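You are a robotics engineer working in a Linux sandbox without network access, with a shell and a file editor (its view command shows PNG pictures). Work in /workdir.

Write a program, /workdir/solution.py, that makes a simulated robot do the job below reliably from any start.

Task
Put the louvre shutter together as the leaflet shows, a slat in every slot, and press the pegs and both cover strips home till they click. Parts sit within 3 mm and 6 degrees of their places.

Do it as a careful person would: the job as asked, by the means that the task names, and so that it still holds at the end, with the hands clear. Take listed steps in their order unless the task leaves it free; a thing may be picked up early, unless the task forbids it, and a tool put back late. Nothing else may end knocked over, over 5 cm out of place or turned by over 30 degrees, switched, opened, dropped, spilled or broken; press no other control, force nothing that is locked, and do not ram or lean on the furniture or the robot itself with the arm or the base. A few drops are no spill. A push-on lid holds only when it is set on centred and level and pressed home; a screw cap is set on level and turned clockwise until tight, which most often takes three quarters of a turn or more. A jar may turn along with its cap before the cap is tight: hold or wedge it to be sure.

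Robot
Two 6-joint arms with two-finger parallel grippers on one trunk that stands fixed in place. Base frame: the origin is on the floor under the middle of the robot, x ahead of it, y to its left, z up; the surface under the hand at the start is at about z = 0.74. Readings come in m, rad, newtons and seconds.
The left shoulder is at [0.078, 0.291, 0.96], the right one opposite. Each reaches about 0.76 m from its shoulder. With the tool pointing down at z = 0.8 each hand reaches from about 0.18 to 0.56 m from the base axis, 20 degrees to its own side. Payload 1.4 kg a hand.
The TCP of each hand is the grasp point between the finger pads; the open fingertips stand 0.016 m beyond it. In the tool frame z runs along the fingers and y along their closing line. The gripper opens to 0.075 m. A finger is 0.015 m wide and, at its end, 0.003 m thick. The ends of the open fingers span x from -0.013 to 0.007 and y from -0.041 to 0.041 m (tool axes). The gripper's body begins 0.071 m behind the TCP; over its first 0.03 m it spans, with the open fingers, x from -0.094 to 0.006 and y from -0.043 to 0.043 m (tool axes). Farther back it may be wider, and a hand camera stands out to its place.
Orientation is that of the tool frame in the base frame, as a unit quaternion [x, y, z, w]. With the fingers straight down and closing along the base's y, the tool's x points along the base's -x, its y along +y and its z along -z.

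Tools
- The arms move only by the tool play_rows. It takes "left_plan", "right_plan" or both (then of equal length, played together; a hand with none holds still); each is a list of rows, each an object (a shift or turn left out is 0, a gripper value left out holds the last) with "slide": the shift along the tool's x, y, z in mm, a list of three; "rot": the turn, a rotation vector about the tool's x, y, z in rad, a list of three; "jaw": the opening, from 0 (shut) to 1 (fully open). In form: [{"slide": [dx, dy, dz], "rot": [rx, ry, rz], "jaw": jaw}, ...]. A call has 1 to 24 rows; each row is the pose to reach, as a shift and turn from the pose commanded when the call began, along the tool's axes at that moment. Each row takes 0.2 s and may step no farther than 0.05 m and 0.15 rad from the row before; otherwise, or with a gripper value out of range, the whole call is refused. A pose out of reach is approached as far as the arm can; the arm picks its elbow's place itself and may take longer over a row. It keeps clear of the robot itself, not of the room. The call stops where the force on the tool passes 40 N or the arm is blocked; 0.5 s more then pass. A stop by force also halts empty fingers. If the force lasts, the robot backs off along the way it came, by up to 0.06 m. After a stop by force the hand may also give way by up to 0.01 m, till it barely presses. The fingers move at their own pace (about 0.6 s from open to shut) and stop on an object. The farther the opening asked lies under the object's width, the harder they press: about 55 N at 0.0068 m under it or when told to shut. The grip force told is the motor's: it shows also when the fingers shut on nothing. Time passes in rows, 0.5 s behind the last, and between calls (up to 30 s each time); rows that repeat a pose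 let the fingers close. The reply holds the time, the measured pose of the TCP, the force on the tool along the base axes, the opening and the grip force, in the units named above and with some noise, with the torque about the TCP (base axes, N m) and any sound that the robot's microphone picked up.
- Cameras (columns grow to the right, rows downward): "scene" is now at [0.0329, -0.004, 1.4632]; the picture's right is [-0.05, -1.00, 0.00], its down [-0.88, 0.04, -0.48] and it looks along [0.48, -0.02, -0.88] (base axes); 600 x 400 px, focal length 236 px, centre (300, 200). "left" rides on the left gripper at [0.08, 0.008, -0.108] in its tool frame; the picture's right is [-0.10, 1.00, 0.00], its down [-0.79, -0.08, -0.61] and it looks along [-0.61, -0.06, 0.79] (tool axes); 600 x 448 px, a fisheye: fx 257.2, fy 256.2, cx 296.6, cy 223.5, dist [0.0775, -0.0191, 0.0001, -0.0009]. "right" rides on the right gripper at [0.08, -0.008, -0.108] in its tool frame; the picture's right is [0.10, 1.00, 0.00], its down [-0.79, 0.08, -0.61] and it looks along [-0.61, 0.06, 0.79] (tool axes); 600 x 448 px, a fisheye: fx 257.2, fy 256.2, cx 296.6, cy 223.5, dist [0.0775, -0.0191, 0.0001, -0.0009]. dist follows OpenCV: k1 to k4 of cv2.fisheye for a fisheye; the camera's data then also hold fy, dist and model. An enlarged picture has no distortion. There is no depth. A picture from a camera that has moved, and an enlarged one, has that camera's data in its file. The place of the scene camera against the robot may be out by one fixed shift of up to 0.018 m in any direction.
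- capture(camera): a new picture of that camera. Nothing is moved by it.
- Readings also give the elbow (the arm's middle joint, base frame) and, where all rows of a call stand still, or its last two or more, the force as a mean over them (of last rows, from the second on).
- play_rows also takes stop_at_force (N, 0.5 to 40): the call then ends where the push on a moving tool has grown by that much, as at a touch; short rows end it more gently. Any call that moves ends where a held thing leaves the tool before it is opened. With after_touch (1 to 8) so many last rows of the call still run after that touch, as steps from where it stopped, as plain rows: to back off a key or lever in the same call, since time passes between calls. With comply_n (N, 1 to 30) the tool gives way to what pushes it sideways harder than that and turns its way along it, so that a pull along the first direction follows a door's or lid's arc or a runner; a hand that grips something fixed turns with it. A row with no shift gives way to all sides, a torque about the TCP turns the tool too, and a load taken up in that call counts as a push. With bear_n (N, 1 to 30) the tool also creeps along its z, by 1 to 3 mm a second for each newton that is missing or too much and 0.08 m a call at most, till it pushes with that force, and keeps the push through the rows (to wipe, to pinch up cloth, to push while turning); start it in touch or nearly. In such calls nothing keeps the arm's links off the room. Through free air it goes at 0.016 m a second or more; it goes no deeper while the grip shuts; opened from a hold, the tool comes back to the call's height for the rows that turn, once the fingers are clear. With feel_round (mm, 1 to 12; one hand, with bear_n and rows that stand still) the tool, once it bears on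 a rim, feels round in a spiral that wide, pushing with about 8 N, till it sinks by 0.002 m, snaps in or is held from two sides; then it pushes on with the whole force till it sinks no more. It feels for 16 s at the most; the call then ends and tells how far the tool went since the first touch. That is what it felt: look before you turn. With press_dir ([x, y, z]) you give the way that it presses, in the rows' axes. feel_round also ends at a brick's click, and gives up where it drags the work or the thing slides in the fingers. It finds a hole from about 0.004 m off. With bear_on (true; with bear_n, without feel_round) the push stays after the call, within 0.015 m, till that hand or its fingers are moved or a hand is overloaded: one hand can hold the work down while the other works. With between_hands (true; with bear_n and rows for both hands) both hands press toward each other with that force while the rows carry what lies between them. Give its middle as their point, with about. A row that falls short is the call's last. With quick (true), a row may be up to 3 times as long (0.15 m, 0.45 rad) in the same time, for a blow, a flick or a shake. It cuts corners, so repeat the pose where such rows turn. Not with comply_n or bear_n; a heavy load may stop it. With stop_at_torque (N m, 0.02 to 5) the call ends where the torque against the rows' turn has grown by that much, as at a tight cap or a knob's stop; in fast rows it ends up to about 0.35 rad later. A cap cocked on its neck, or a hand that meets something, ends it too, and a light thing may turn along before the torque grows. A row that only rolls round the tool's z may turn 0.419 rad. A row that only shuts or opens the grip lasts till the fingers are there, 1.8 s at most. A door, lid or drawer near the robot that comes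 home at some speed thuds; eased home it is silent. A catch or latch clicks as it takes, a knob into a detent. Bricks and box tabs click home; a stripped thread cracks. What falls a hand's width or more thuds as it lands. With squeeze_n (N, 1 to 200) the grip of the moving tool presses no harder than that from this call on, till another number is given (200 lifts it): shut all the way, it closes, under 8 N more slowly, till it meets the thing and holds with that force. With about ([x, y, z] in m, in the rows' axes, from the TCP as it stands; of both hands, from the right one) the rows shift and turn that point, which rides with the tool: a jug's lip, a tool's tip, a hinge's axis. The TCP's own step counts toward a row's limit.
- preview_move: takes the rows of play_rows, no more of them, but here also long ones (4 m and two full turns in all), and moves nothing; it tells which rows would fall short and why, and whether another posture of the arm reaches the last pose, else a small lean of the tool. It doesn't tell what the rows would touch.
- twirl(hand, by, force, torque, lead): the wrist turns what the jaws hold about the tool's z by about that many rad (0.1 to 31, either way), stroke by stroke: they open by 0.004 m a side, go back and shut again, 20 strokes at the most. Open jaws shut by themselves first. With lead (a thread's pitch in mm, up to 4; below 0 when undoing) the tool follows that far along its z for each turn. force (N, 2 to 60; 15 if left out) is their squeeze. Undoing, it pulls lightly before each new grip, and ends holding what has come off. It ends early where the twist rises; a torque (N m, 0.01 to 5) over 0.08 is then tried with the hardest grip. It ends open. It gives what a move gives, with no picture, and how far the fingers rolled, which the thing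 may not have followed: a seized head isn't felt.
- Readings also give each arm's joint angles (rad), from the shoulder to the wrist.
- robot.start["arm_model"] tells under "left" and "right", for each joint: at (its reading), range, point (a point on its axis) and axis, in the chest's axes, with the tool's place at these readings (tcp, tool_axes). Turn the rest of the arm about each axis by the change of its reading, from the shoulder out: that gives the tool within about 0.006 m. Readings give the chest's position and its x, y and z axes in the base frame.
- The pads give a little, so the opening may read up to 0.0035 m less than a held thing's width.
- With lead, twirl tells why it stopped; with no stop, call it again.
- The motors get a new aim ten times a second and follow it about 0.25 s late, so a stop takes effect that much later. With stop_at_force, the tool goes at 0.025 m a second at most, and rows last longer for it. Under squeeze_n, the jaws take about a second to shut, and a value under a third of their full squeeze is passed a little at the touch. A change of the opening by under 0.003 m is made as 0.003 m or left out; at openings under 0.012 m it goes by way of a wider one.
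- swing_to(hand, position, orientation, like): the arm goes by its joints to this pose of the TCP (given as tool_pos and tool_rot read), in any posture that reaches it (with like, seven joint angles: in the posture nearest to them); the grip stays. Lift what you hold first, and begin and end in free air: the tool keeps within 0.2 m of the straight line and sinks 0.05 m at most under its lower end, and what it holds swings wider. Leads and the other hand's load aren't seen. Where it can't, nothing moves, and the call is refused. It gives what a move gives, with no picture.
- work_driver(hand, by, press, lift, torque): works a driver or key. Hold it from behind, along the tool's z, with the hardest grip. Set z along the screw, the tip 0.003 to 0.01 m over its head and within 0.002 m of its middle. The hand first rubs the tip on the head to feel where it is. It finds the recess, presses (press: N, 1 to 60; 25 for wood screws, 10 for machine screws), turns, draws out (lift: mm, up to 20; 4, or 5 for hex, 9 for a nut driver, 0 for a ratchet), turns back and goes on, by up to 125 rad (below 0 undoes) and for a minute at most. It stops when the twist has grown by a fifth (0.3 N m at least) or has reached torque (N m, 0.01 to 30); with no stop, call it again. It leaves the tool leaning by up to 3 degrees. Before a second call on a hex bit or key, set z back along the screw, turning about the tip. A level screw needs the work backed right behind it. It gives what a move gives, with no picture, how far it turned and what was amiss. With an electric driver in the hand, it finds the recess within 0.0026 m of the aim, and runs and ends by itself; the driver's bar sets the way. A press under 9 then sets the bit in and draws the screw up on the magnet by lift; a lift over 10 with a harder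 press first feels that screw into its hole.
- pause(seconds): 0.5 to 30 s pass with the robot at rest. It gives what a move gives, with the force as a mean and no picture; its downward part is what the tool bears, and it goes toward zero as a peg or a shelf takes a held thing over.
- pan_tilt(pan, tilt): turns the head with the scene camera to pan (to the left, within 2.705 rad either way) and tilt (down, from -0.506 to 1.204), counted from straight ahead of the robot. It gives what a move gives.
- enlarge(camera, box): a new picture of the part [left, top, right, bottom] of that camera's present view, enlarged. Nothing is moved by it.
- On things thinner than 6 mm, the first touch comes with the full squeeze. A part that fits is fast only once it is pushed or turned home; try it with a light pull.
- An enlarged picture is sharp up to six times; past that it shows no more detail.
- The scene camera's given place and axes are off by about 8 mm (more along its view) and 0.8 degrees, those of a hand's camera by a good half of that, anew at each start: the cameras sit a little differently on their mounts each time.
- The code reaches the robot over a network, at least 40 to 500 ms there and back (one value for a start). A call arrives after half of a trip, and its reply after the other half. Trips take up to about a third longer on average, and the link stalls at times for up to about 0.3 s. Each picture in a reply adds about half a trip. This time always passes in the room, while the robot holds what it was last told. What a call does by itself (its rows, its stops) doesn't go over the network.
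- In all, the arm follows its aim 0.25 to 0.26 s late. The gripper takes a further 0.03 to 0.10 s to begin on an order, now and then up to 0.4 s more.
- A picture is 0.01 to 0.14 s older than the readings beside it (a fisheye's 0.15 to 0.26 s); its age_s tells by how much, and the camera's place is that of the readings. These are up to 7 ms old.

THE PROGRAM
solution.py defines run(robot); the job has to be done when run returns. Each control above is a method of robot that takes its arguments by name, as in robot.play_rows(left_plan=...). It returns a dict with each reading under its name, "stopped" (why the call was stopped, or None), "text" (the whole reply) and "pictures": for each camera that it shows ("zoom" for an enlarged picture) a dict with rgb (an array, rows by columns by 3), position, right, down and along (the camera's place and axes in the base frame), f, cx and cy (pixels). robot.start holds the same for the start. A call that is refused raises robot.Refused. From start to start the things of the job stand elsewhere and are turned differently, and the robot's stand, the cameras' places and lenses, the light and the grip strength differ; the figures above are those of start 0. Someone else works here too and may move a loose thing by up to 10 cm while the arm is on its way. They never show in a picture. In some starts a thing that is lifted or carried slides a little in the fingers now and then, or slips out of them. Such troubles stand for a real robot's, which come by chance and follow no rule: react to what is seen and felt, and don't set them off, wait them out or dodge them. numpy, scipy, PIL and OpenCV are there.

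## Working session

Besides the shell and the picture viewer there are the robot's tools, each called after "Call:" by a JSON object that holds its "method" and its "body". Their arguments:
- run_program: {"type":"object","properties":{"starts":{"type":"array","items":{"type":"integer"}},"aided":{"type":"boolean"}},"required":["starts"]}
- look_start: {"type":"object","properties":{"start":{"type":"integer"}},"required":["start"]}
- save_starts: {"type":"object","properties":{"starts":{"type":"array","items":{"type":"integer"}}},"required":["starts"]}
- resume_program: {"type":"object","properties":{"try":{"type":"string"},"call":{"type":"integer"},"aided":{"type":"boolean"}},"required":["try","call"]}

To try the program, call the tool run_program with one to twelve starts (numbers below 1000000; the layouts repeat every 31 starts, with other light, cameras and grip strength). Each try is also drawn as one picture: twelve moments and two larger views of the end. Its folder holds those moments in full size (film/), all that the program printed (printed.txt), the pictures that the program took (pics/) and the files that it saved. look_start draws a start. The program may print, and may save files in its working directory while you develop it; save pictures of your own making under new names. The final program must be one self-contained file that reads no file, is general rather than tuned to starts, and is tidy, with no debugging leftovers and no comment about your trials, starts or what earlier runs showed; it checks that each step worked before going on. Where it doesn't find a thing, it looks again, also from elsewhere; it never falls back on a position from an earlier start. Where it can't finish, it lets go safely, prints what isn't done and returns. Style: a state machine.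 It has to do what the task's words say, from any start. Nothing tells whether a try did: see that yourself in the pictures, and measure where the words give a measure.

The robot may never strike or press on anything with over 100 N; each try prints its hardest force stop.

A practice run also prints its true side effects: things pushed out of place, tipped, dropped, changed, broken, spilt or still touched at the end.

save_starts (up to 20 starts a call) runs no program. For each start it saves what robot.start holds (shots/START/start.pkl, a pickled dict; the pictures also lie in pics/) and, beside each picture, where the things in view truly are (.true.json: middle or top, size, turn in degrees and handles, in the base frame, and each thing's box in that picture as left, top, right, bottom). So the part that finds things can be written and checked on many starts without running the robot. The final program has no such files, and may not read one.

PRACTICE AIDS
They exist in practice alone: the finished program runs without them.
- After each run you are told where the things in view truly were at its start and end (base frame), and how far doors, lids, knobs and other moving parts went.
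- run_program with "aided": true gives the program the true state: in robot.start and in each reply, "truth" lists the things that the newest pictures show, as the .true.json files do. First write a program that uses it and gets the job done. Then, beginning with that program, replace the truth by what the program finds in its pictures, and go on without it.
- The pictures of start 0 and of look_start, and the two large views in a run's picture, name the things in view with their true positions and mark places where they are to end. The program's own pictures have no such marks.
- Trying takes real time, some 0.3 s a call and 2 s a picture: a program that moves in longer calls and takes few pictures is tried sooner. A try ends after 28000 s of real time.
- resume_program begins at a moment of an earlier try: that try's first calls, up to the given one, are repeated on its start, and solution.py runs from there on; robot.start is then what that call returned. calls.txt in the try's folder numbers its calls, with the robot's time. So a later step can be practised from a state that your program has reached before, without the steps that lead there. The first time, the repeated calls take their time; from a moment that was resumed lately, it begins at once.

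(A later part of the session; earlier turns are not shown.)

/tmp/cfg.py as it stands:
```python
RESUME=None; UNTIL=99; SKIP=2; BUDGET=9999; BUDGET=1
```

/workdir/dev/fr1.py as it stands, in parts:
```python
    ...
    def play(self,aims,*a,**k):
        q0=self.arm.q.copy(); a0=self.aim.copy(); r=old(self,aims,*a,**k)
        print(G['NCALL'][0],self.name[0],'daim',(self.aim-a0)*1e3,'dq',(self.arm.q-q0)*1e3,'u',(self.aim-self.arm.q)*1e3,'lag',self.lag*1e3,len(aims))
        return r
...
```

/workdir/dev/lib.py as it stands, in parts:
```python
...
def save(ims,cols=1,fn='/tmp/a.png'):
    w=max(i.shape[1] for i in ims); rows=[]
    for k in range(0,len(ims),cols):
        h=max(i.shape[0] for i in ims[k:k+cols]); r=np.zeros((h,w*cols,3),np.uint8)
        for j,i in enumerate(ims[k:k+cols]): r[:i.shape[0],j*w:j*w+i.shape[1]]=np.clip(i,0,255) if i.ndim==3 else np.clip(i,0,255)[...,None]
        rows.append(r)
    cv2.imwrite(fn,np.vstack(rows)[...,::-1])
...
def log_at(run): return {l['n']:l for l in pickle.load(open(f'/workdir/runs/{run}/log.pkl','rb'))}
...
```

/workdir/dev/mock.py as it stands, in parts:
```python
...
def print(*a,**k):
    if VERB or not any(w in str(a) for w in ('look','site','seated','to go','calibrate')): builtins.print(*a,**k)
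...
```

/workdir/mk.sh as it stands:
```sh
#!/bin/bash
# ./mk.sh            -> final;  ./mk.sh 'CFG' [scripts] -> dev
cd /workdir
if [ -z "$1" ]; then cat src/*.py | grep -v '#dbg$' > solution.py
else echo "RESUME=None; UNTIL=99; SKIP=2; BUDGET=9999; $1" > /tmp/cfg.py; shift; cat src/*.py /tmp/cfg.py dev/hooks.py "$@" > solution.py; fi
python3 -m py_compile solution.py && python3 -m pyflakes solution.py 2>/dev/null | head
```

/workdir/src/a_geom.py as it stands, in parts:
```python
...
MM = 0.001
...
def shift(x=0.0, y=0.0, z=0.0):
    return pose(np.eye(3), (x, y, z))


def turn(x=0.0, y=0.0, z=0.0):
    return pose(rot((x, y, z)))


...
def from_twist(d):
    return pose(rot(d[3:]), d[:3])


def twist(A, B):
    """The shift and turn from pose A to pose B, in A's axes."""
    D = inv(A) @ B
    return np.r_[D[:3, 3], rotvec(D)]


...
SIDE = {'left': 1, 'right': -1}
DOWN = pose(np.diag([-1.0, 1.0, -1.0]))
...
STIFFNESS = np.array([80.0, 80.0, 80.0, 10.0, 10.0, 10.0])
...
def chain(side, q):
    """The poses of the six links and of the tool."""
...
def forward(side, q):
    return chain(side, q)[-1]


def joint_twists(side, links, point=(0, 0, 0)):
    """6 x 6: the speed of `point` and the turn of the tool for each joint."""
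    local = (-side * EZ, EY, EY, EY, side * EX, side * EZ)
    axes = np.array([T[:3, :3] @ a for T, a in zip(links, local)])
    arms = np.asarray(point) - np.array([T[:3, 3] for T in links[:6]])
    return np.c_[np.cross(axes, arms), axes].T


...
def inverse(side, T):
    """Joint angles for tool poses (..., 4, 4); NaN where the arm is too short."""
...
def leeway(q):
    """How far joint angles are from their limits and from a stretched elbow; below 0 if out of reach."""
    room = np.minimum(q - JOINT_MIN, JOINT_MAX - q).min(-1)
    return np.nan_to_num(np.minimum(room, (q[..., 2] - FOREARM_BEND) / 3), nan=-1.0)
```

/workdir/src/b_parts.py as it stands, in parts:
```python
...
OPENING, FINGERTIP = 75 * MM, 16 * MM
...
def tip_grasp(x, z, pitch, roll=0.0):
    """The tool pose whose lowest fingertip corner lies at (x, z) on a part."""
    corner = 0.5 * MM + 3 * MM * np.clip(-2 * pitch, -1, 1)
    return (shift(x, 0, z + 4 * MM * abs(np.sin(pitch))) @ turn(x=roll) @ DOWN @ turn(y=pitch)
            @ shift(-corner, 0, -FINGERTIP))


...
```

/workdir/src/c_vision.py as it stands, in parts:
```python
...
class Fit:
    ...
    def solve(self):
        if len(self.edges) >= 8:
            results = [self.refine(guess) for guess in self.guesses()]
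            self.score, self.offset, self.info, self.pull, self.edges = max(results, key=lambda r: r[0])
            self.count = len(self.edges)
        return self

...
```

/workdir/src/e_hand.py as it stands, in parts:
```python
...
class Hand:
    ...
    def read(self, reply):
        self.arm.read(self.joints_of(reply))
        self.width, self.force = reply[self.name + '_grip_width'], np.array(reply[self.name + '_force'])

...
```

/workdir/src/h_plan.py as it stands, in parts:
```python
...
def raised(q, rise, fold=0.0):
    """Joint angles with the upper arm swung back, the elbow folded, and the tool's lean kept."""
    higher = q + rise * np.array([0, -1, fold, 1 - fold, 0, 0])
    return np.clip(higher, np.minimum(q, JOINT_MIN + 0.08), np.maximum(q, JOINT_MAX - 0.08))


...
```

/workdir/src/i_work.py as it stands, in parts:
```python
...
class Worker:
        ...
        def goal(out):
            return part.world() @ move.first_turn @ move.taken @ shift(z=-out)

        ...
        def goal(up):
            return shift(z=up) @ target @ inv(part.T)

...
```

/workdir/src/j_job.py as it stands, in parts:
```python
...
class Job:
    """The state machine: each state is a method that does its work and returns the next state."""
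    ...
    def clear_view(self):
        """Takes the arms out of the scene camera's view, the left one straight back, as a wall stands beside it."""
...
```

```bash
cd /workdir; for s in 0 3; do echo "#### $s"; awk '/seat 17/{p=1} p' runs/029_start$s/out.txt | head -60 | cut -c1-170; done
```

```text
#### 0
=== 703 t=1074.6 wall=2452 seat 17 left strip True 2.0 roll 0 held [-84.5   0.   13.5] pitch -0.0
705 l look strip:0.92/141/3.1 strip:0.84/73/0.6
707 l look strip:0.87/118/1.9
709 l at grasp [-1.8  0.5 -0.2 -3.9 -4.  -0.2] F [-0.7  1.   0.7] w 38.1
710 l gripped [-1.8  0.4  0.4 -4.2 -6.5  0.1] F [0.  0.2 1.8] w 25.1
711 l lifted F [-0.2 -0.2 -0.5] w 25.1
712 l look strip:0.93/67/2.1
714 l look strip:0.85/38/1.4 stile:0.80/67/1.1 stile:0.69/270/0.1 rail:0.06/9/0.0 rail:0.58/81/0.5
716 l look strip:0.00/0/0.0 stile:0.84/94/0.5 stile:0.69/249/0.8 rail:0.00/0/0.0 rail:0.44/82/0.3
719 l ready [ 0.4 -2.3  0.1  6.7  0.3  1.6] F [-1.4 -0.2  0.7] w 25.1
720 l drive 0.0 9.3 [-1.4 -1.7  0.8  5.5 -4.7 14.7] F [-1.7  0.6  0.8] w 25.1
721 l drive 2.6 6.8 [-2.2 -2.3  0.7  8.  -4.1 17.5] F [-0.7  0.   6.7] w 25.1
722 l drive 5.0 6.6 [-2.5 -2.7  0.8  7.8 -4.9 18.4] F [-0.7 -0.6  7.2] w 25.1
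723 l look strip:0.00/0/0.0 stile:0.73/93/1.1 stile:0.59/248/0.4 rail:0.00/0/0.0 rail:0.24/81/0.6
726 l look strip:0.00/0/0.0 stile:0.75/89/2.0 stile:0.69/245/1.7 rail:0.00/0/0.0 rail:0.53/85/0.3
729 l ready [ 0.4 -1.4  0.7  6.   2.1  7.5] F [-0.6 -0.9  0.1] w 25.1
730 l drive 0.0 9.7 [-1.1 -0.2  0.9 -1.  -5.5  6.2] F [-0.7  0.4  0.4] w 25.1
731 l drive 3.1 7.3 [-2.1 -0.9  1.5  2.1 -8.8  5.4] F [-0.2 -0.2  3. ] w 25.1
732 l drive 5.0 6.8 [-1.9 -0.9  1.4  2.4 -8.4  7.1] F [-0.6  1.4  4.3] w 25.1
733 l look strip:0.00/0/0.0 stile:0.85/82/1.9 stile:0.88/247/0.4 rail:0.00/0/0.0 rail:0.94/81/0.1
736 l look strip:0.70/9/0.9 stile:0.83/89/1.3 stile:0.80/247/1.2 rail:0.00/0/0.0 rail:0.92/82/0.1
739 l ready [ 0.6 -0.9  0.1 -2.4 -3.9 -0.2] F [-1.4 -0.4  0.4] w 25.1
740 l drive 0.0 9.4 [ 0.7 -1.2  0.3 -0.1 -1.9  0. ] F [-1.3  1.   0.9] w 25.1
741 l drive 2.2 6.3 [-0.2 -0.8  1.1 -1.7 -6.7  4.5] F [-1.8  1.2  3.2] w 25.1
742 l drive 4.7 5.8 [-0.3 -0.9  1.1 -1.4 -6.7  4.9] F [-2.1 -0.3  4.7] w 25.1
743 l drive 5.0 5.8 [-0.3 -0.9  1.1 -1.6 -6.8  4.7] F [-2.3  1.   5.4] w 25.1
744 l look strip:0.00/0/0.0 stile:0.88/75/1.1 stile:0.73/246/1.0 rail:0.00/0/0.0 rail:0.79/80/0.6
747 l look strip:0.93/8/0.4 stile:0.87/83/0.8 stile:0.75/246/1.7 rail:0.00/0/0.0 rail:0.84/82/0.3
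749 l ready [ 0.  -0.2 -0.1 -1.6 -3.1 -0.8] F [-1.2  0.3 -0.7] w 25.1
750 l drive 0.0 10.2 [ 0.3 -0.4  0.9 -3.6 -5.3  2.4] F [-1.8  0.5 -0.1] w 25.1
751 l drive 2.6 6.4 [ 0.3 -0.5  0.7  2.3 -4.1  1.1] F [-2.9  2.   3.2] w 25.1
752 l drive 5.0 5.8 [-0.1 -0.7  0.5  0.7 -2.9  2.2] F [-1.6  0.4  7. ] w 25.1
753 l look strip:0.00/0/0.0 stile:0.90/78/0.7 stile:0.73/243/1.2 rail:0.00/0/0.0 rail:0.81/80/0.6
756 l look strip:0.00/0/0.0 stile:0.89/79/0.7 stile:0.76/244/1.9 rail:0.00/0/0.0 rail:0.86/80/0.2
759 l ready [-0.3 -0.2 -1.3  0.5  1.3 -3.4] F [-0.2 -0.9 -1.7] w 25.1
760 l drive 0.0 12.0 [-1.8  1.5  0.6 -3.3 -3.6 -2.2] F [-2.4 -0.4 -0.6] w 25.1
761 l drive 3.3 6.7 [-1.1  0.2  0.7 -1.9 -4.2 -1.2] F [-1.2  2.1  2.3] w 25.1
762 l drive 5.0 6.6 [-1.   0.1  0.9  0.1 -5.6 -2.4] F [-2.9  1.7  4.5] w 25.1
763 l look strip:0.00/0/0.0 stile:0.90/74/1.7 stile:0.74/243/1.3 rail:0.00/0/0.0 rail:0.84/80/0.5
Setback: the strip does not enter its seat
769 l look strip:0.84/76/3.6 strip:0.92/88/1.2
771 l look strip:0.91/65/0.5 strip:0.88/82/1.7
774 l ready [-0.5  0.6  0.4 -1.5 -3.9 -3.5] F [ 0.5  0.6 -0.9] w 25.1
775 l drive 0.0 8.7 [ 0.4  0.   0.2 -3.  -1.4 -1.6] F [-0.8  0.6  1.4] w 25.1
776 l drive 1.5 4.3 [ 0.2 -0.1  0.2 -1.9  2.9 -1.1] F [-0.4  0.5  0.7] w 25.1
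777 l drive 0.0 2.4 [-1.1 -0.1  0.2 -2.3 -1.1 -0.8] F [-0.4  0.1  0.7] w 25.1
778 l drive 3.2 1.9 [-2.2 -0.1  0.8 -3.8 -6.1 -1.5] F [-0.2  0.2  3.2] w 25.1
779 l drive 5.0 1.9 [-2.3  0.2  1.  -2.8 -7.3 -1.4] F [-0.9 -0.4  5.5] w 25.1
783 l look strip:0.93/122/0.8 strip:0.94/71/1.2 strip:0.93/120/0.1
   seated strip [ 0.3  0.1  1.4 -0.6 -3.8  1.6]
END [1, 1, 1, 1, 1, 1, 1, 1, 1, 1, 1, 1, 1, 1, 1, 1, 1, 0, 0]
wall calls/pics [2038.  450.] cpu 151
#### 3
=== 696 t=1083.8 wall=2435 seat 17 left strip True 2.1 roll 0 held [-84.5   0.   13.5] pitch -0.0
698 l look strip:0.95/134/1.1 strip:0.81/72/1.6
700 l look strip:0.88/120/0.9
701 l at grasp [-2.1  0.4 -1.2  1.5 -4.6  2.4] F [-0.5 -0.3  0.8] w 37.8
702 l gripped [-1.8  0.1 -1.2  1.7 -3.7 -1.6] F [-0.3  0.  -0.3] w 24.9
703 l lifted F [ 1.6  0.1 -0.5] w 24.9
704 l look strip:0.97/59/1.9
706 l look strip:0.93/39/2.4 stile:0.84/76/1.5 stile:0.85/223/1.2 rail:0.76/125/0.2 rail:0.00/0/0.0
708 l look strip:0.99/8/0.1 stile:0.95/71/1.0 stile:0.83/203/0.8 rail:0.96/73/0.2 rail:0.00/0/0.0
711 l ready [-0.   0.1 -4.2  1.1  1.9 -0.5] F [-3.1  1.8  8.8] w 24.9
712 l drive 0.0 17.8 [ 0.   0.2  0.   1.3  1.2 -1.2] F [-2.2  1.2 12.7] w 24.9
713 l drive 4.8 17.6 [ 0.2 -0.1  0.   0.9  0.8 -2.9] F [-3.8  1.5 17.4] w 24.9
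714 l drive 5.0 17.6 [ 0.1 -0.2  0.   1.   0.7 -2.6] F [-2.4  1.5 16.4] w 24.9
715 l look strip:0.97/10/0.1 stile:0.98/77/0.3 stile:0.81/207/1.8 rail:0.98/73/0.1 rail:0.00/0/0.0
718 l look strip:0.99/9/0.1 stile:0.99/69/0.6 stile:0.83/211/1.3 rail:0.97/73/0.1 rail:0.00/0/0.0
721 l ready [-0.1 -0.1 -4.  -0.9  0.7 -3.1] F [-1.8  0.4 14.2] w 24.9
722 l drive 0.0 17.8 [-0.2 -0.1  0.  -1.7 -0.3 -2.7] F [-2.5  0.4 17.6] w 24.9
723 l drive 4.8 14.2 [-0.7 -1.3  0.2 -0.  -1.  -4.1] F [-3.8  1.7 19.7] w 24.9
724 l drive 5.0 14.1 [-1.  -1.1  0.5 -0.2 -2.9 -4.6] F [-3.1 -0.6 20.1] w 24.9
725 l look strip:0.91/10/0.2 stile:0.98/73/0.1 stile:0.67/207/0.6 rail:0.73/73/0.9 rail:0.00/0/0.0
728 l look strip:0.93/9/0.2 stile:0.99/71/1.1 stile:0.61/207/0.8 rail:0.42/84/0.8 rail:0.00/0/0.0
731 l ready [-1.5 -0.6  0.2  3.6 -3.  -2. ] F [-1.6 -1.5 11.5] w 24.9
732 l drive 0.0 14.0 [-1.8 -0.5  0.8  2.4 -4.6 -1.5] F [-3.2 -0.9 16.4] w 24.9
733 l drive 4.8 13.7 [-2.  -1.   1.6 -1.1 -9.4 -0.4] F [-4.1 -0.9 19.2] w 24.9
734 l drive 5.0 13.5 [-2.2 -1.1  1.6 -0.8 -9.5  0.1] F [-4.5  0.3 19.9] w 24.9
735 l look strip:0.72/8/0.1 stile:0.99/74/0.6 stile:0.63/205/0.4 rail:0.23/83/0.3 rail:0.00/0/0.0
738 l look strip:0.58/8/0.1 stile:0.99/77/0.7 stile:0.60/206/1.1 rail:0.16/84/0.1 rail:0.00/0/0.0
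741 l ready [ -2.3  -0.6   1.4   0.4 -10.1   9.2] F [-3.1 -2.3 11.1] w 24.9
742 l drive 0.0 13.5 [-2.4 -0.6  1.5 -1.3 -9.   8.3] F [-3.3 -2.4 13.7] w 24.9
743 l drive 4.5 12.6 [-2.5 -0.9  1.3  0.6 -7.7  8.8] F [-4.1 -2.  18.3] w 24.9
744 l drive 5.0 12.5 [-2.6 -1.   1.6  1.1 -9.3  7.4] F [-4.6 -2.5 18.6] w 24.9
745 l look strip:0.81/9/0.1 stile:0.98/74/0.7 stile:0.59/205/0.6 rail:0.19/83/0.1 rail:0.00/0/0.0
748 l look strip:0.64/8/0.1 stile:0.97/73/0.7 stile:0.59/205/0.9 rail:0.16/83/0.1 rail:0.00/0/0.0
751 l ready [-2.6 -0.8  1.5  2.3 -8.9  3.2] F [-2.7 -3.4  8.9] w 24.9
752 l drive 0.0 13.5 [-2.5 -0.8  1.6  2.8 -9.2  2.4] F [-3.8 -3.5 13.6] w 24.9
753 l drive 4.7 13.1 [-2.4 -1.   1.6  2.6 -9.5  2.6] F [-4.1 -3.3 17.1] w 24.9
754 l drive 5.0 12.9 [-2.4 -1.   1.5  2.1 -9.   3.2] F [-3.9 -3.8 17.3] w 24.9
755 l look strip:0.60/9/0.1 stile:0.99/74/0.9 stile:0.60/204/0.7 rail:0.18/83/0.1 rail:0.00/0/0.0
Setback: the strip does not enter its seat
761 l look strip:0.86/58/4.5 strip:0.95/64/2.9
763 l look strip:0.92/58/1.2 strip:0.94/69/1.4
766 l ready [ 1.   0.3  2.2 -3.9  7.  -1. ] F [ 0.2  0.  -1.1] w 24.9
767 l drive 0.0 8.4 [-1.5  0.9  0.9 -6.1 -6.  -1.5] F [-0.2  0.1  0.2] w 24.9
768 l drive 1.9 3.7 [-1.1  0.3  0.8 -0.5 -5.7 -2.5] F [-0.2  0.6 -0.4] w 24.9
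769 l drive 0.0 0.8 [ 0.1  0.4  0.1  1.   0.7 -3.6] F [-0.4 -0.9 -0.3] w 24.9
773 l look strip:0.93/128/1.0 strip:0.97/70/2.1 strip:0.93/121/0.0
   seated strip [ 0.6  0.   0.7 -0.3 -1.1  1.1]
=== 777 t=1185.4 wall=2697 seat 17 left strip True 2.1 roll 0 held [-84.5   0.   13.5] pitch -0.0
779 l look strip:0.96/142/0.7 strip:0.94/74/0.7
781 l look strip:0.89/118/0.5
782 l at grasp [-3.3  1.  -1.   0.1 -8.6  1.5] F [-0.3  0.7  0.5] w 37.8
783 l gripped [-2.8  0.7 -0.7  0.4 -7.6 -0.3] F [-0.3  0.1  2. ] w 24.9
784 l lifted F [ 0.   0.4 -0.8] w 24.9
785 l look strip:0.95/58/2.1
787 l look strip:0.94/40/1.9 stile:0.83/74/1.0 stile:0.69/224/0.9 rail:0.28/124/0.6 rail:0.00/0/0.0
789 l look strip:0.98/14/0.6 stile:0.98/71/0.3 stile:0.65/196/0.2 rail:0.17/73/0.5 rail:0.00/0/0.0
792 l ready [ 0.9 -0.5 -0.9  5.1  3.9  3.1] F [-1.3  0.9  1.7] w 24.9
793 l drive 0.0 14.3 [ 0.9 -0.3  0.   3.4  2.6  2.7] F [-0.8  0.8  6.1] w 24.9
794 l drive 4.7 13.1 [ 1.6 -0.3 -0.   2.7  2.6  1.7] F [-2.2  0.5  9.7] w 24.9
795 l drive 5.0 12.8 [ 1.1 -0.7  0.   2.5  2.6  3.4] F [-3.   0.3 10.9] w 24.9
```

```bash
cd /workdir; cat dev/fr1.py | head -40; grep -E "===|Setback|SOUND|STOP|SHORT|END" runs/029_start19/out.txt | cut -c1-260 | head -30; python3 - <<'E'
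import pickle
C=pickle.load(open('runs/029_start19/calls.pkl','rb'))
for c in C:
    if 'out of reach' in c['r']['text']: print(c['n'],c['r']['text']); break
C=pickle.load(open('runs/029_start0/calls.pkl','rb'))
for c in C:
    if c['r']['stopped'] : print(c['n'],c['r']['text'][:400]); 
for c in C:
    if 'snap' in c['r']['text']: print(c['n'],c['r'].keys(),c['r']['text']); break
E
```

```text
import sys; sys.path.insert(0,'/workdir/dev')
from replay import *
import numpy as np
np.set_printoptions(precision=1,suppress=True,linewidth=220,formatter={'float':lambda v:f'{v:6.1f}'})
def patch(G,j):
    H=G['Hand']; old=H.play
    def play(self,aims,*a,**k):
        q0=self.arm.q.copy(); a0=self.aim.copy(); r=old(self,aims,*a,**k)
        print(G['NCALL'][0],self.name[0],'daim',(self.aim-a0)*1e3,'dq',(self.arm.q-q0)*1e3,'u',(self.aim-self.arm.q)*1e3,'lag',self.lag*1e3,len(aims))
        return r
    H.play=play
replay(sys.argv[1],int(sys.argv[2]),int(sys.argv[3]),patch)
=== 18 t=75.8 wall=266 seat 0 right stile True 1.4 roll 0.0 held [0. 0. 8.] pitch -0.0
=== 34 t=103.5 wall=344 seat 1 left rail True 3.3 roll 0.0 held [20.  0.  8.] pitch -0.48
[71] SHORT ['arm can: row 2 (row 2: the arm would meet the other arm; short by 0.017 m and 0.052 rad)']
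[72] SHORT ['arm can: row 1 (row 1: the arm would meet the other arm; short by 0.02 m and 0.052 rad)']
Setback: the right hand was stopped on its way
=== 77 t=167.2 wall=537 seat 2 right rail True 1.3 roll 0.0 held [-20.   0.   8.] pitch -0.0
Setback: the fingers do not get round the rail
=== 91 t=191.5 wall=595 seat 2 right rail True 1.3 roll 0.0 held [-20.   0.   8.] pitch -0.0
Setback: the fingers do not get round the rail
=== 105 t=215.5 wall=657 seat 2 right rail True 1.3 roll 0.0 held [-20.   0.   8.] pitch -0.0
Setback: the fingers do not get round the rail
=== 119 t=238.2 wall=708 seat 2 right rail True 1.3 roll 0.0 held [-20.   0.   8.] pitch -0.0
Setback: the fingers do not get round the rail
=== 133 t=260.5 wall=757 seat 2 right rail True 1.3 roll 0.0 held [-20.   0.   8.] pitch -0.0
Setback: the fingers do not get round the rail
=== 147 t=282.7 wall=807 seat 2 right rail True 1.3 roll 0.0 held [-20.   0.   8.] pitch -0.0
Setback: the fingers do not get round the rail
=== 161 t=304.9 wall=863 seat 2 right rail True 1.3 roll 0.0 held [-20.   0.   8.] pitch -0.0
Setback: the fingers do not get round the rail
END [1, 1, 0, 0, 0, 0, 0, 0, 0, 0, 0, 0, 0, 0, 0, 0, 0, 0, 0]
71 time: 158.1
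left_tool_pos: [0.3466, 0.0748, 0.8013]
left_tool_rot: [0.034, 0.961, 0.005, 0.276]
left_force: [1.3, 0.1, -0.3]
left_ft_torque: [-0.01, 0.01, 0.0]
left_grip_width: 0.0484
left_grip_force: 0.1
left_joint angles: [0.764, 0.363, 0.0, 2.211, 0.138, 1.939, 0.613]
left_elbow: [0.1419, 0.221, 1.2071]
right_tool_pos: [0.2512, -0.0397, 0.7909]
right_tool_rot: [0.193, 0.981, 0.028, 0.009]
right_force: [0.6, -0.2, 12.9]
right_ft_torque: [0.01, 0.08, 0.05]
right_grip_width: 0.0
right_grip_force: 30.9
right_joint angles: [0.803, 0.445, 0.0, 2.091, 0.548, 1.555, 1.192]
right_elbow: [0.153, -0.2039, 1.198]
right hand out of reach, approached as far as the arm can: row 2 (row 2: the arm would meet the other arm; short by 0.017 m and 0.052 rad)
right joints allow a turn about the tool's z of: [0.698, 0.0]
chest position: [-0.0002, 0.0, 0.9599]
chest axes: [[1.0, 0.0, 0.0001], [0.0, 1.0, 0.0], [-0.0001, 0.0, 1.0]]
head pan, tilt: [-0.082, 1.0]
342 time: 570.7
left_tool_pos: [0.191, 0.3022, 1.0]
left_tool_rot: [0.0, 0.997, 0.003, 0.078]
left_force: [-0.1, -0.8, 0.5]
left_ft_torque: [-0.01, -0.03, 0.02]
left_grip_width: 0.0
left_grip_force: 42.3
left_joint angles: [-0.007, -0.513, 0.0, 2.107, 1.391, 1.574, -0.007]
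left_elbow: [-0.0498, 0.299, 1.1899]
right_tool_pos: [0.3451, -0.3545, 0.8181]
right_tool_rot: [-0.637, 0.771, -0.007, -0.009]
rig
540 time: 854.3
left_tool_pos: [0.3831, 0.1787, 0.8616]
left_tool_rot: [0.612, 0.786, -0.037, 0.082]
left_force: [0.3, -0.4, 0.8]
left_ft_torque: [0.03, 0.02, 0.0]
left_grip_width: 0.0
left_grip_force: 42.9
left_joint angles: [0.405, 0.339, 0.0, 1.894, 0.77, 1.459, -0.909]
left_elbow: [0.1591, 0.2581, 1.209]
right_tool_pos: [0.1293, -0.4109, 0.999]
right_tool_rot: [0.479, 0.874, -0.039, 0.065]
right_f
226 dict_keys(['stopped', 'text', 'time', 'left_tool_pos', 'left_tool_rot', 'left_force', 'left_ft_torque', 'left_grip_width', 'left_grip_force', 'left_joint angles', 'left_elbow', 'right_tool_pos', 'right_tool_rot', 'right_force', 'right_ft_torque', 'right_grip_width', 'right_grip_force', 'right_joint angles', 'right_elbow', "right joints allow a turn about the tool's z of", 'chest position', 'chest axes', 'head pan, tilt', 'heard', 'truth']) time: 390.4
left_tool_pos: [0.192, 0.2977, 0.999]
left_tool_rot: [0.001, 0.997, -0.004, 0.077]
left_force: [-0.2, 0.8, -0.1]
left_ft_torque: [-0.02, 0.0, -0.02]
left_grip_width: 0.0
left_grip_force: 42.4
left_joint angles: [0.007, -0.508, 0.0, 2.108, 1.386, 1.564, 0.005]
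left_elbow: [-0.048, 0.301, 1.1909]
right_tool_pos: [0.2928, 0.1126, 0.794]
right_tool_rot: [0.349, 0.937, -0.004, 0.002]
right_force: [-0.6, 0.0, 15.4]
right_ft_torque: [0.01, 0.01, 0.01]
right_grip_width: 0.0066
right_grip_force: 55.0
right_joint angles: [0.967, 0.925, 0.0, 1.227, 0.997, 1.578, 1.677]
right_elbow: [0.1909, -0.1099, 1.1188]
right joints allow a turn about the tool's z of: [0.349, -3.84]
chest position: [-0.0001, -0.0002, 0.9599]
chest axes: [[1.0, 0.0, 0.0001], [0.0, 1.0, 0.0001], [-0.0001, -0.0001, 1.0]]
head pan, tilt: [-0.08, 1.002]
heard: snap
```

```bash
cd /workdir; cat > dev/wr1.py <<'E'
exec(open('/workdir/dev/lib.py').read())
for run in ('029_start7','029_start0','029_start6','029_start19'):
    C=pickle.load(open(f'/workdir/runs/{run}/calls.pkl','rb')); st=pickle.load(open(f'/workdir/shots/{run.split("start")[1]}/start.pkl','rb'))
    def jo(r,n):
        q=np.delete(r[n+'_joint angles'],2); L=chain(SIDE[n],q); J=joint_twists(SIDE[n],L,L[-1][:3,3])[:3]
        return q+J.T@np.linalg.solve(J@J.T+.01*np.eye(3),r[n+'_tool_pos']-L[-1][:3,3])
    aim={n:forward(SIDE[n],jo(st,n)) for n in SIDE}; D={n:[] for n in SIDE}; ok={n:True for n in SIDE}
    for c in C:
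        for n in SIDE:
            rows=c['a'].get(n+'_plan')
            if not rows: continue
            q=jo(c['r'],n); aim[n]=aim[n]@from_twist(np.r_[np.array(rows[-1]['slide'])*MM,rows[-1]['rot']])
            if c['r']['stopped']: aim[n]=forward(SIDE[n],q); ok[n]=False
            if 'out of reach' in c['r']['text']: ok[n]=False
            L=chain(SIDE[n],q); J=joint_twists(SIDE[n],L,L[-1][:3,3]); tau=-np.r_[c['r'][n+'_force'],c['r'][n+'_ft_torque']]@J
            u=inverse(SIDE[n],aim[n])-q
            if ok[n]: D[n].append(np.r_[u,tau/STIFFNESS])
    for n in SIDE:
        d=np.array(D[n])*1e3; e=d[:,:6]-d[:,6:]
        print(run,n,len(d),'mean',e.mean(0).round(1),'sd',e.std(0).round(1),'u sd',d[:,:6].std(0).round(1),'slope',np.round([np.polyfit(d[:,i],d[:,6+i],1)[0] for i in range(6)],2))
E
python3 dev/wr1.py
```

```text
029_start7 left 54 mean [ 1.8 -0.1  1.9  3.9 -1.6  0.9] sd [ 4.7  6.6  5.2 21.4 10.2  5.5] u sd [ 3.7 31.5 19.7 25.2 22.6  4.7] slope [0.15 0.98 0.89 0.98 0.89 0.36]
029_start7 right 495 mean [ 4.9 -4.3  3.8  0.9 -4.4  3.3] sd [ 5.9  6.5  7.4 22.  11.2  5.9] u sd [ 5.5 19.7 13.  16.5 13.8  5. ] slope [0.05 0.89 0.74 0.9  1.08 0.26]
029_start0 left 175 mean [ 5.6  2.1  0.9 -0.1 -0.4  6.5] sd [ 5.8  6.4  5.6 19.5 11.3  6.4] u sd [ 5.9 22.5 14.  19.7 20.9  5.4] slope [0.26 0.95 0.91 0.97 0.95 0.21]
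029_start0 right 192 mean [ 0.   0.7  2.9 -2.1  0.8 -0.7] sd [ 3.7  6.6  6.9 29.   9.5  5.9] u sd [ 3.4 28.4 17.  25.8 18.   3.4] slope [0.32 0.96 0.88 0.98 1.07 0.26]
029_start6 left 339 mean [ 0.7  4.1  0.5  1.3 -1.8 -0.1] sd [ 4.3  7.3  5.9 20.3 11.2  5.1] u sd [ 4.1 19.  11.6  9.6 16.2  3.7] slope [0.32 0.9  0.83 0.91 1.06 0.28]
029_start6 right 219 mean [-1.4  0.5  0.6 -1.1  0.3 -0.8] sd [ 3.4  7.5  7.8 28.2  9.5  5.4] u sd [ 2.5 33.3 19.9 18.8 28.1  3.1] slope [0.31 0.94 0.87 0.85 0.95 0.31]
029_start19 left 23 mean [ 1.5 -1.4 -1.4 -3.2 -1.   0.4] sd [ 4.6  8.3  5.8 27.4  8.8  4.2] u sd [ 4.6  6.9  7.8 17.3  8.8  3.7] slope [0.26 0.23 0.78 1.33 0.68 0.11]
029_start19 right 20 mean [ 0.1  0.8 -0.4  7.2 -0.   1.3] sd [ 3.7  7.7  6.3 27.4  8.5  4.2] u sd [ 3.1 17.  13.4 10.1 19.9  2.7] slope [ 0.12  0.9   0.84 -0.53  1.06  0.59]
```

```bash
cd /workdir; awk '/seat 5 /{p=1} /seat 6 /{p=0} p' runs/029_start7/out.txt | cut -c1-150 | tail -n +7 | head -32; awk '/seat 9 /{p=1} /seat 10 /{p=0} p' runs/029_start7/out.txt | cut -c1-150; python3 - <<'E'
import pickle
for s in (0,3,6,7,8):
    C=pickle.load(open(f'runs/029_start{s}/calls.pkl','rb'))
    print(s,[(c['n'],c['r']['heard'],c['r']['right_force'][2],c['r']['left_force'][2]) for c in C if c['r'].get('heard')])
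    print([ (c['n'],c['r']['stopped'][:70]) for c in C if c['r']['stopped']])
E
```

```text
347 r look peg:0.75/50/4.5 stile:0.91/201/1.2 stile:0.00/0/0.0 rail:0.00/0/0.0 rail:0.98/87/0.2
349 r look peg:0.93/47/0.9 stile:0.90/84/0.9 stile:0.00/0/0.0 rail:0.00/0/0.0 rail:0.98/31/0.3
352 r ready [ 0.6 -0.5  1.  -1.3 -0.1  1.3] F [-0.1 -0.9  0.1] w 6.5
353 r drive 0.0 33.3 [-1.7  0.1  0.7 -3.  -8.7  1.4] F [0.1 0.3 1.1] w 6.5
354 r drive 1.6 26.9 [-0.7  0.3  0.3  0.4 -7.9 -0.6] F [ 0.8 -0.5  1.4] w 6.5
355 r drive 2.2 22.8 [-1.   0.1  0.4  1.2 -4.7 -0.5] F [ 0.7 -0.1 -0.1] w 6.5
356 r drive 0.0 17.6 [-1.2 -0.3  0.5  1.  -6.5  2.7] F [-0.7 -0.3 -0.3] w 6.5
357 r drive 0.9 12.0 [ -0.9   0.1   0.4   0.2 -10.7  -0.2] F [0.4 1.1 1.2] w 6.5
358 r drive 1.6 8.4 [-1.2  0.   0.5  0.8 -7.8  2. ] F [-0.7 -0.8  3. ] w 6.5
359 r drive 2.8 7.4 [-0.8  0.7  0.3  0.9 -5.2  0.3] F [-1.7 -1.7  3.6] w 6.5
360 r drive 4.6 6.9 [-0.7  0.3  0.3  1.5 -6.5  1.2] F [-0.7  0.2  7.5] w 6.5
361 r drive 5.0 6.8 [-0.7  0.6  0.3  1.7 -6.1  0.3] F [-1.7 -1.3  7.4] w 6.5
362 r pressed 10 5.2 [-2.   0.4 -4.8  1.  -2.2 -1.3] F [-0.8 -0.5  9.5] w 6.5
363 r pressed 17 -1.1 [ 1.6  0.2  0.5  1.9  3.8 -1.7] F [ 0.7  0.2 15.7] w 6.5
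364 r pressed 24 -3.4 [ 5.  -0.4  1.6  4.9 12.9 -2.7] F [-0.5 -0.4 22.2] w 6.5
365 r pressed 32 -10.6 [10.2 -0.1  7.3  6.2 27.  -4.9] F [-0.7 -0.6 26.2] w 6.5
369 r look stile:0.92/192/0.9 stile:0.00/0/0.0 rail:0.00/0/0.0 rail:0.98/95/0.3 peg:0.96/34/1.8
   seated peg [ 0.1  0.   1.8 -0.2 -0.  -0.2]
373 l look stile:0.93/146/2.1 stile:0.92/93/0.3 rail:0.00/0/0.0 rail:0.99/115/0.1 peg:0.97/39/0.9
379 l tamped 10 [-0.2 -1.5  0.2  4.2 -5.5 -0.9] F [1.2 0.2 9.7] w 0.0
380 l tamped 17 [-0.2 -1.3  1.8  2.3 -6.8 -2.3] F [ 0.6  0.7 17.6] w 0.0
381 l tamped 24 [-0.4  0.7  4.2 -3.  -9.9 -0.9] F [-0.4  1.6 24. ] w 0.0
[382] STOP stopped in row 6 (left hand): the arm was blocked (hand on something outside); the commanded pose is now the measured one
382 l tamped 32 [ 0.9 -3.4 -1.1  7.4 16.4 -4.4] F [1.  0.8 2.3] w 0.0
385 l look stile:0.96/136/1.0 stile:0.92/72/0.1 rail:0.00/0/0.0 rail:0.98/113/0.1 peg:0.95/34/0.3
   to go 2.4
=== 764 t=1013.5 wall=2221 seat 9 left slat True 1.3 roll 0.0 held [ 0.5  0.  21. ] pitch -0.0
766 l look slat:0.78/116/2.5 slat:0.87/145/0.2 slat:0.86/161/0.2
768 l look slat:0.82/97/0.5
770 l at grasp [-1.   0.8 -0.  -5.5 -2.8 -2.4] F [ 0.7 -0.4  1.3] w 20.0
771 l gripped [-0.4  0.4  0.  -0.6 -3.1 -2.5] F [-0.3  0.3  0.2] w 4.9
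772 l lifted F [-0.3 -0.8 -1.4] w 4.9
774 l look slat:0.79/105/1.8 stile:0.93/173/2.0 stile:0.89/245/0.5 rail:0.99/73/0.2 rail:0.96/27/0.1
776 l look slat:0.77/91/0.4 stile:0.94/136/1.8 stile:0.88/154/0.1 rail:0.99/72/0.2 rail:0.00/0/0.0
779 l ready [-0.2 -0.7 -0.3  2.  -0.9  1.3] F [ 1.6  0.1 -0.1] w 4.9
780 l drive 0.0 37.6 [-0.4 -0.8  0.6  3.7 -0.6  4.1] F [-1.2  1.1  0. ] w 4.9
781 l drive 1.6 30.3 [-0.3 -0.6  0.6  5.8 -1.1  3.1] F [-0.7  0.8  0.4] w 4.9
782 l drive 0.0 23.4 [-0.8 -1.1  0.5  8.  -1.4  1.5] F [ 1.5 -1.6 -0.3] w 4.9
783 l drive 0.9 16.3 [ 0.2 -0.9  0.6  5.5 -1.5  4.3] F [-0.8  1.   0.8] w 4.9
784 l drive 1.7 8.4 [ 0.5 -1.   0.5  7.7 -2.6  4.4] F [-1.6 -0.1  0.8] w 4.9
785 l drive 2.2 1.5 [ 0.9 -1.3  0.9  4.1  3.6  5.1] F [-4.1  4.4  1.1] w 4.9
786 l drive 2.5 1.7 [ 0.8 -1.6  0.9  4.3  3.1  3.4] F [-1.2  2.4  1.6] w 4.9
790 l look stile:0.95/120/1.2 stile:0.79/108/0.4 rail:0.99/72/0.2 rail:0.00/0/0.0 slat:0.80/148/2.0
   seated slat [  0.4  -0.8   2.7  -8.1  10.8 -15.4]
792 l look stile:0.88/227/3.4 stile:0.91/115/1.1 rail:0.97/66/0.2 rail:0.00/0/0.0 slat:0.85/170/3.2
798 l tamped 2 [-1.6 -0.6  2.6  3.5 -2.1 -0.4] F [-1.   3.6  2.5] w 0.0
799 l tamped 4 [-1.7 -0.9  3.4  5.1 -3.9 -2.8] F [-1.3  2.7  3.7] w 0.0
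800 l tamped 4 [-1.9 -0.5  3.7  4.6 -4.4 -2.2] F [-0.6  4.1  2.3] w 0.0
803 l look stile:0.85/196/1.5 stile:0.90/137/1.0 rail:0.99/67/0.1 rail:0.00/0/0.0 slat:0.90/160/1.1
   to go 0.8
0 [(226, 'snap', 15.4, -0.1), (272, 'snap', 15.5, 0.5), (316, 'snap', 15.7, 1.2), (380, 'snap', 16.6, 0.9)]
[(342, 'stopped in row 5 (right hand): the held thing left the tool; the comma'), (540, 'stopped in row 5 (left hand): the held thing left the tool; the comman')]
3 [(222, 'snap', 15.1, -0.5), (269, 'snap', -0.4, 0.0), (327, 'snap', 14.8, 0.3), (402, 'snap', 16.4, 1.3)]
[(269, 'stopped in row 9 (right hand): the arm was blocked; the commanded pose'), (270, 'stopped in row 20 (right hand): the arm was blocked; the commanded pos'), (271, 'stopped in row 20 (right hand): the arm was blocked; the commanded pos')]
6 [(194, 'snap', 14.2, 0.6), (244, 'snap', 14.4, -0.3), (311, 'snap', 15.2, -0.2), (352, 'snap', 15.1, -0.4), (716, 'thud', -0.8, 0.1)]
[(716, 'stopped in row 14 (left hand): the held thing left the tool; the comma')]
7 [(363, 'snap', 15.7, -0.4), (498, 'snap', 16.1, 0.2)]
[(382, 'stopped in row 6 (left hand): the arm was blocked (hand on something o')]
8 [(241, 'snap', 15.7, -0.3), (288, 'snap', 14.7, 0.5), (342, 'snap', 17.6, 0.0), (394, 'snap', 14.7, 1.0)]
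[]
```

```bash
cd /workdir; cat > /tmp/v.py <<'E'
exec(open('/workdir/dev/lib.py').read())
L=log_at('029_start0'); ims=[L[n]['pic']['rgb'] for n in (712,714,744,753)]
save(ims,2)
C={c['n']:c for c in pickle.load(open('/workdir/runs/029_start0/calls.pkl','rb'))}
for n in (749,752):
    for t in C[n]['r'].get('truth',[]):
        if any(k in t['name'] for k in('strip','stile')): print(n,t)
E
python3 /tmp/v.py | cut -c1-400
```

```text
749 {'name': 'slotted stile', 'centre': [0.268, -0.03, 0.756], 'size': [0.31, 0.036, 0.032], 'yaw': 81.0, 'tilt': 0, 'foot_top_z': [0.74, 0.772]}
749 {'name': 'slotted stile', 'centre': [0.423, -0.058, 0.756], 'size': [0.31, 0.036, 0.032], 'yaw': 81.0, 'tilt': 0, 'foot_top_z': [0.74, 0.772]}
752 {'name': 'slotted stile', 'centre': [0.269, -0.03, 0.756], 'size': [0.31, 0.036, 0.032], 'yaw': 81.0, 'tilt': 0, 'foot_top_z': [0.74, 0.772]}
752 {'name': 'slotted stile', 'centre': [0.423, -0.058, 0.756], 'size': [0.31, 0.036, 0.032], 'yaw': 81.0, 'tilt': 0, 'foot_top_z': [0.74, 0.772]}
```

View /tmp/a.png

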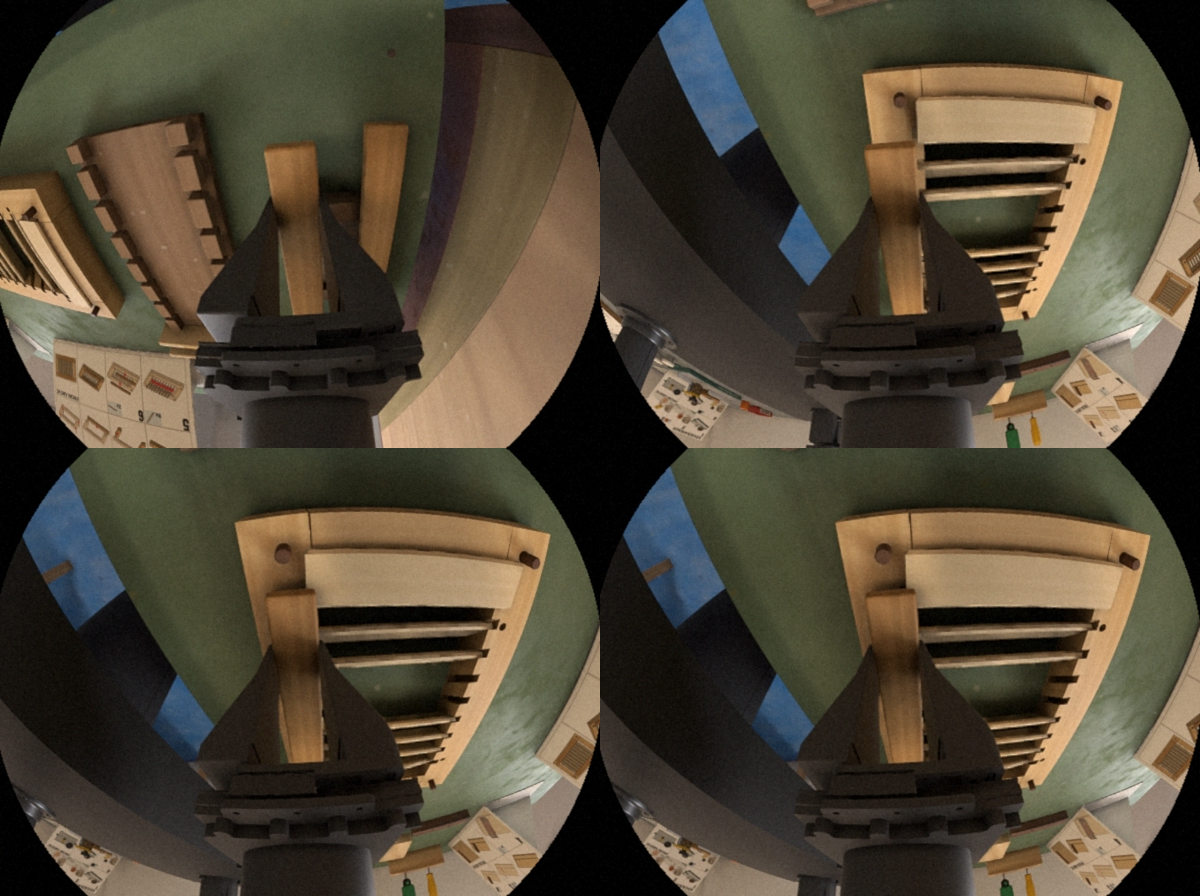

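```bash
cd /workdir; cat > dev/ho1.py <<'E'
def run(robot):
  try:
    j=Job(robot); j.clear_view(); c=j.cell; L,R=c.hands
    def prev(h,goal,jaw,far=.069):
        o=forward(h.side,h.aim); outs=np.linspace(far,0,24)
        rows=[]
        for d in outs:
            t=twist(o,goal@shift(z=-d)); rows.append(dict(slide=(t[:3]/MM).tolist(),rot=t[3:].tolist(),jaw=jaw/OPENING))
        r=robot.preview_move(**{h.name+'_plan':rows}); m=re.search(r'row (\d+): ([^;)]*)',r['text'])
        return (round(outs[int(m[1])-1]*1e3),m[2]) if m else 'ok'
    P=np.array([.40,0.0,.90])
    def tool(roll,dx=0,yaw=0): return shift(*P)@shift(dx)@turn(x=roll)@turn(z=yaw)@DOWN
    for lroll,rroll,w in ((-.785,.785,.006),(-.785,.785,.032),(-1.5,1.64,.026)):
        R.play([R.rest])
        q=inverse(1,tool(lroll)); print('left',q,leeway(q)); L.play([raised(q,.2),q],jaw=w)
        q=inverse(-1,tool(rroll)@shift(z=-.12)); print('right',q,leeway(q)); R.play([raised(q,.2),q],jaw=.02)
        for dx in (-80,-60,-45,-30,-20,0,20,30,45,60,80):
            print(lroll,w,dx,[prev(R,tool(rroll,dx*MM),jaw) for jaw in (.02,.045)])
        if w==.006:
            print(robot.preview_move(right_plan=[dict(slide=[0,0,120])])['text'])
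        R.play([inverse(-1,tool(rroll)@shift(z=-.14))])
    R.play([R.rest])
    # peg: left's x axis points toward the right hand
    for yaw in (np.pi/2,-np.pi/2):
      for tilt in (-.6,-.785,-1.0):
        T=shift(*P)@turn(x=tilt)@turn(z=yaw)@DOWN; q=inverse(1,T); print('peg left',yaw,tilt,q,leeway(q))
        if leeway(q)<0: continue
        R.play([R.rest]); L.play([raised(q,.2),q],jaw=.008)
        peg=shift(*P)@turn(x=tilt)@shift(z=-.010)@turn(x=np.pi/2)@shift(z=.013)
        for spin in (0,np.pi/2,-np.pi/2):
            G=peg@turn(z=spin)@tip_grasp(0,.0125,0); q=inverse(-1,G@shift(z=-.12))
            if not leeway(q)>0 or not leeway(inverse(-1,G))>0: print('  spin',spin,'unreachable'); continue
            R.play([raised(q,.2),q],jaw=.02)
            print('  spin',spin,q,prev(R,G,.02))
  except Exception: print(traceback.format_exc())
E
./mk.sh 'BUDGET=2700' dev/ho1.py
```

```text
(no output)
```

Call:
{"method": "run_program", "body": {"starts": [3], "aided": true}}

```text
start 3: the program ran to its end; ended at 129 s after 112 calls; force stops 0; side effects: none; picture: runs/031_start3/film.png
truly, at the start (base frame, m): slotted stile middle [0.481, 0.12, 0.756], turned 167.0 degrees; slotted stile middle [0.526, -0.371, 0.756], turned 3.0 degrees; tenoned rail middle [0.516, -0.039, 0.756], turned 162.0 degrees; tenoned rail middle [0.629, -0.093, 0.756], turned 12.0 degrees; louvre slat middle [0.376, 0.267, 0.768], turned 2.0 degrees; louvre slat middle [0.409, 0.268, 0.768], turned 2.0 degrees; louvre slat middle [0.442, 0.269, 0.768], turned 2.0 degrees; louvre slat middle [0.475, 0.27, 0.768], turned 2.0 degrees; louvre slat middle [0.508, 0.271, 0.768], turned 2.0 degrees; louvre slat middle [0.541, 0.272, 0.768], turned 2.0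 degrees; louvre slat middle [0.574, 0.273, 0.768], turned 2.0 degrees; louvre slat middle [0.606, 0.274, 0.768], turned 2.0 degrees; louvre slat middle [0.639, 0.275, 0.768], turned 2.0 degrees; walnut peg middle [0.446, -0.188, 0.765], turned 121.0 degrees; walnut peg middle [0.463, -0.215, 0.765], turned 121.0 degrees; walnut peg middle [0.479, -0.243, 0.765], turned 121.0 degrees
truly, at the end (base frame, m): slotted stile middle [0.481, 0.12, 0.756], turned 167.0 degrees; slotted stile middle [0.523, -0.373, 0.756], turned 3.0 degrees; tenoned rail middle [0.516, -0.039, 0.756], turned 162.0 degrees; tenoned rail middle [0.629, -0.093, 0.756], turned 12.0 degrees; louvre slat middle [0.376, 0.267, 0.768], turned 2.0 degrees; louvre slat middle [0.409, 0.268, 0.768], turned 2.0 degrees; louvre slat middle [0.442, 0.269, 0.768], turned 2.0 degrees; louvre slat middle [0.475, 0.27, 0.768], turned 2.0 degrees; louvre slat middle [0.508, 0.271, 0.768], turned 2.0 degrees; louvre slat middle [0.541, 0.272, 0.768], turned 2.0 degrees; louvre slat middle [0.574, 0.273, 0.768], turned 2.0 degrees; louvre slat middle [0.606, 0.274, 0.768], turned 2.0 degrees; louvre slat middle [0.639, 0.275, 0.768], turned 2.0 degrees; walnut peg middle [0.401, -0.172, 0.765], turned 124.0 degrees; walnut peg middle [0.421, -0.199, 0.765], turned 124.0 degrees; walnut peg middle [0.437, -0.225, 0.766], turned 122.0 degrees
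```

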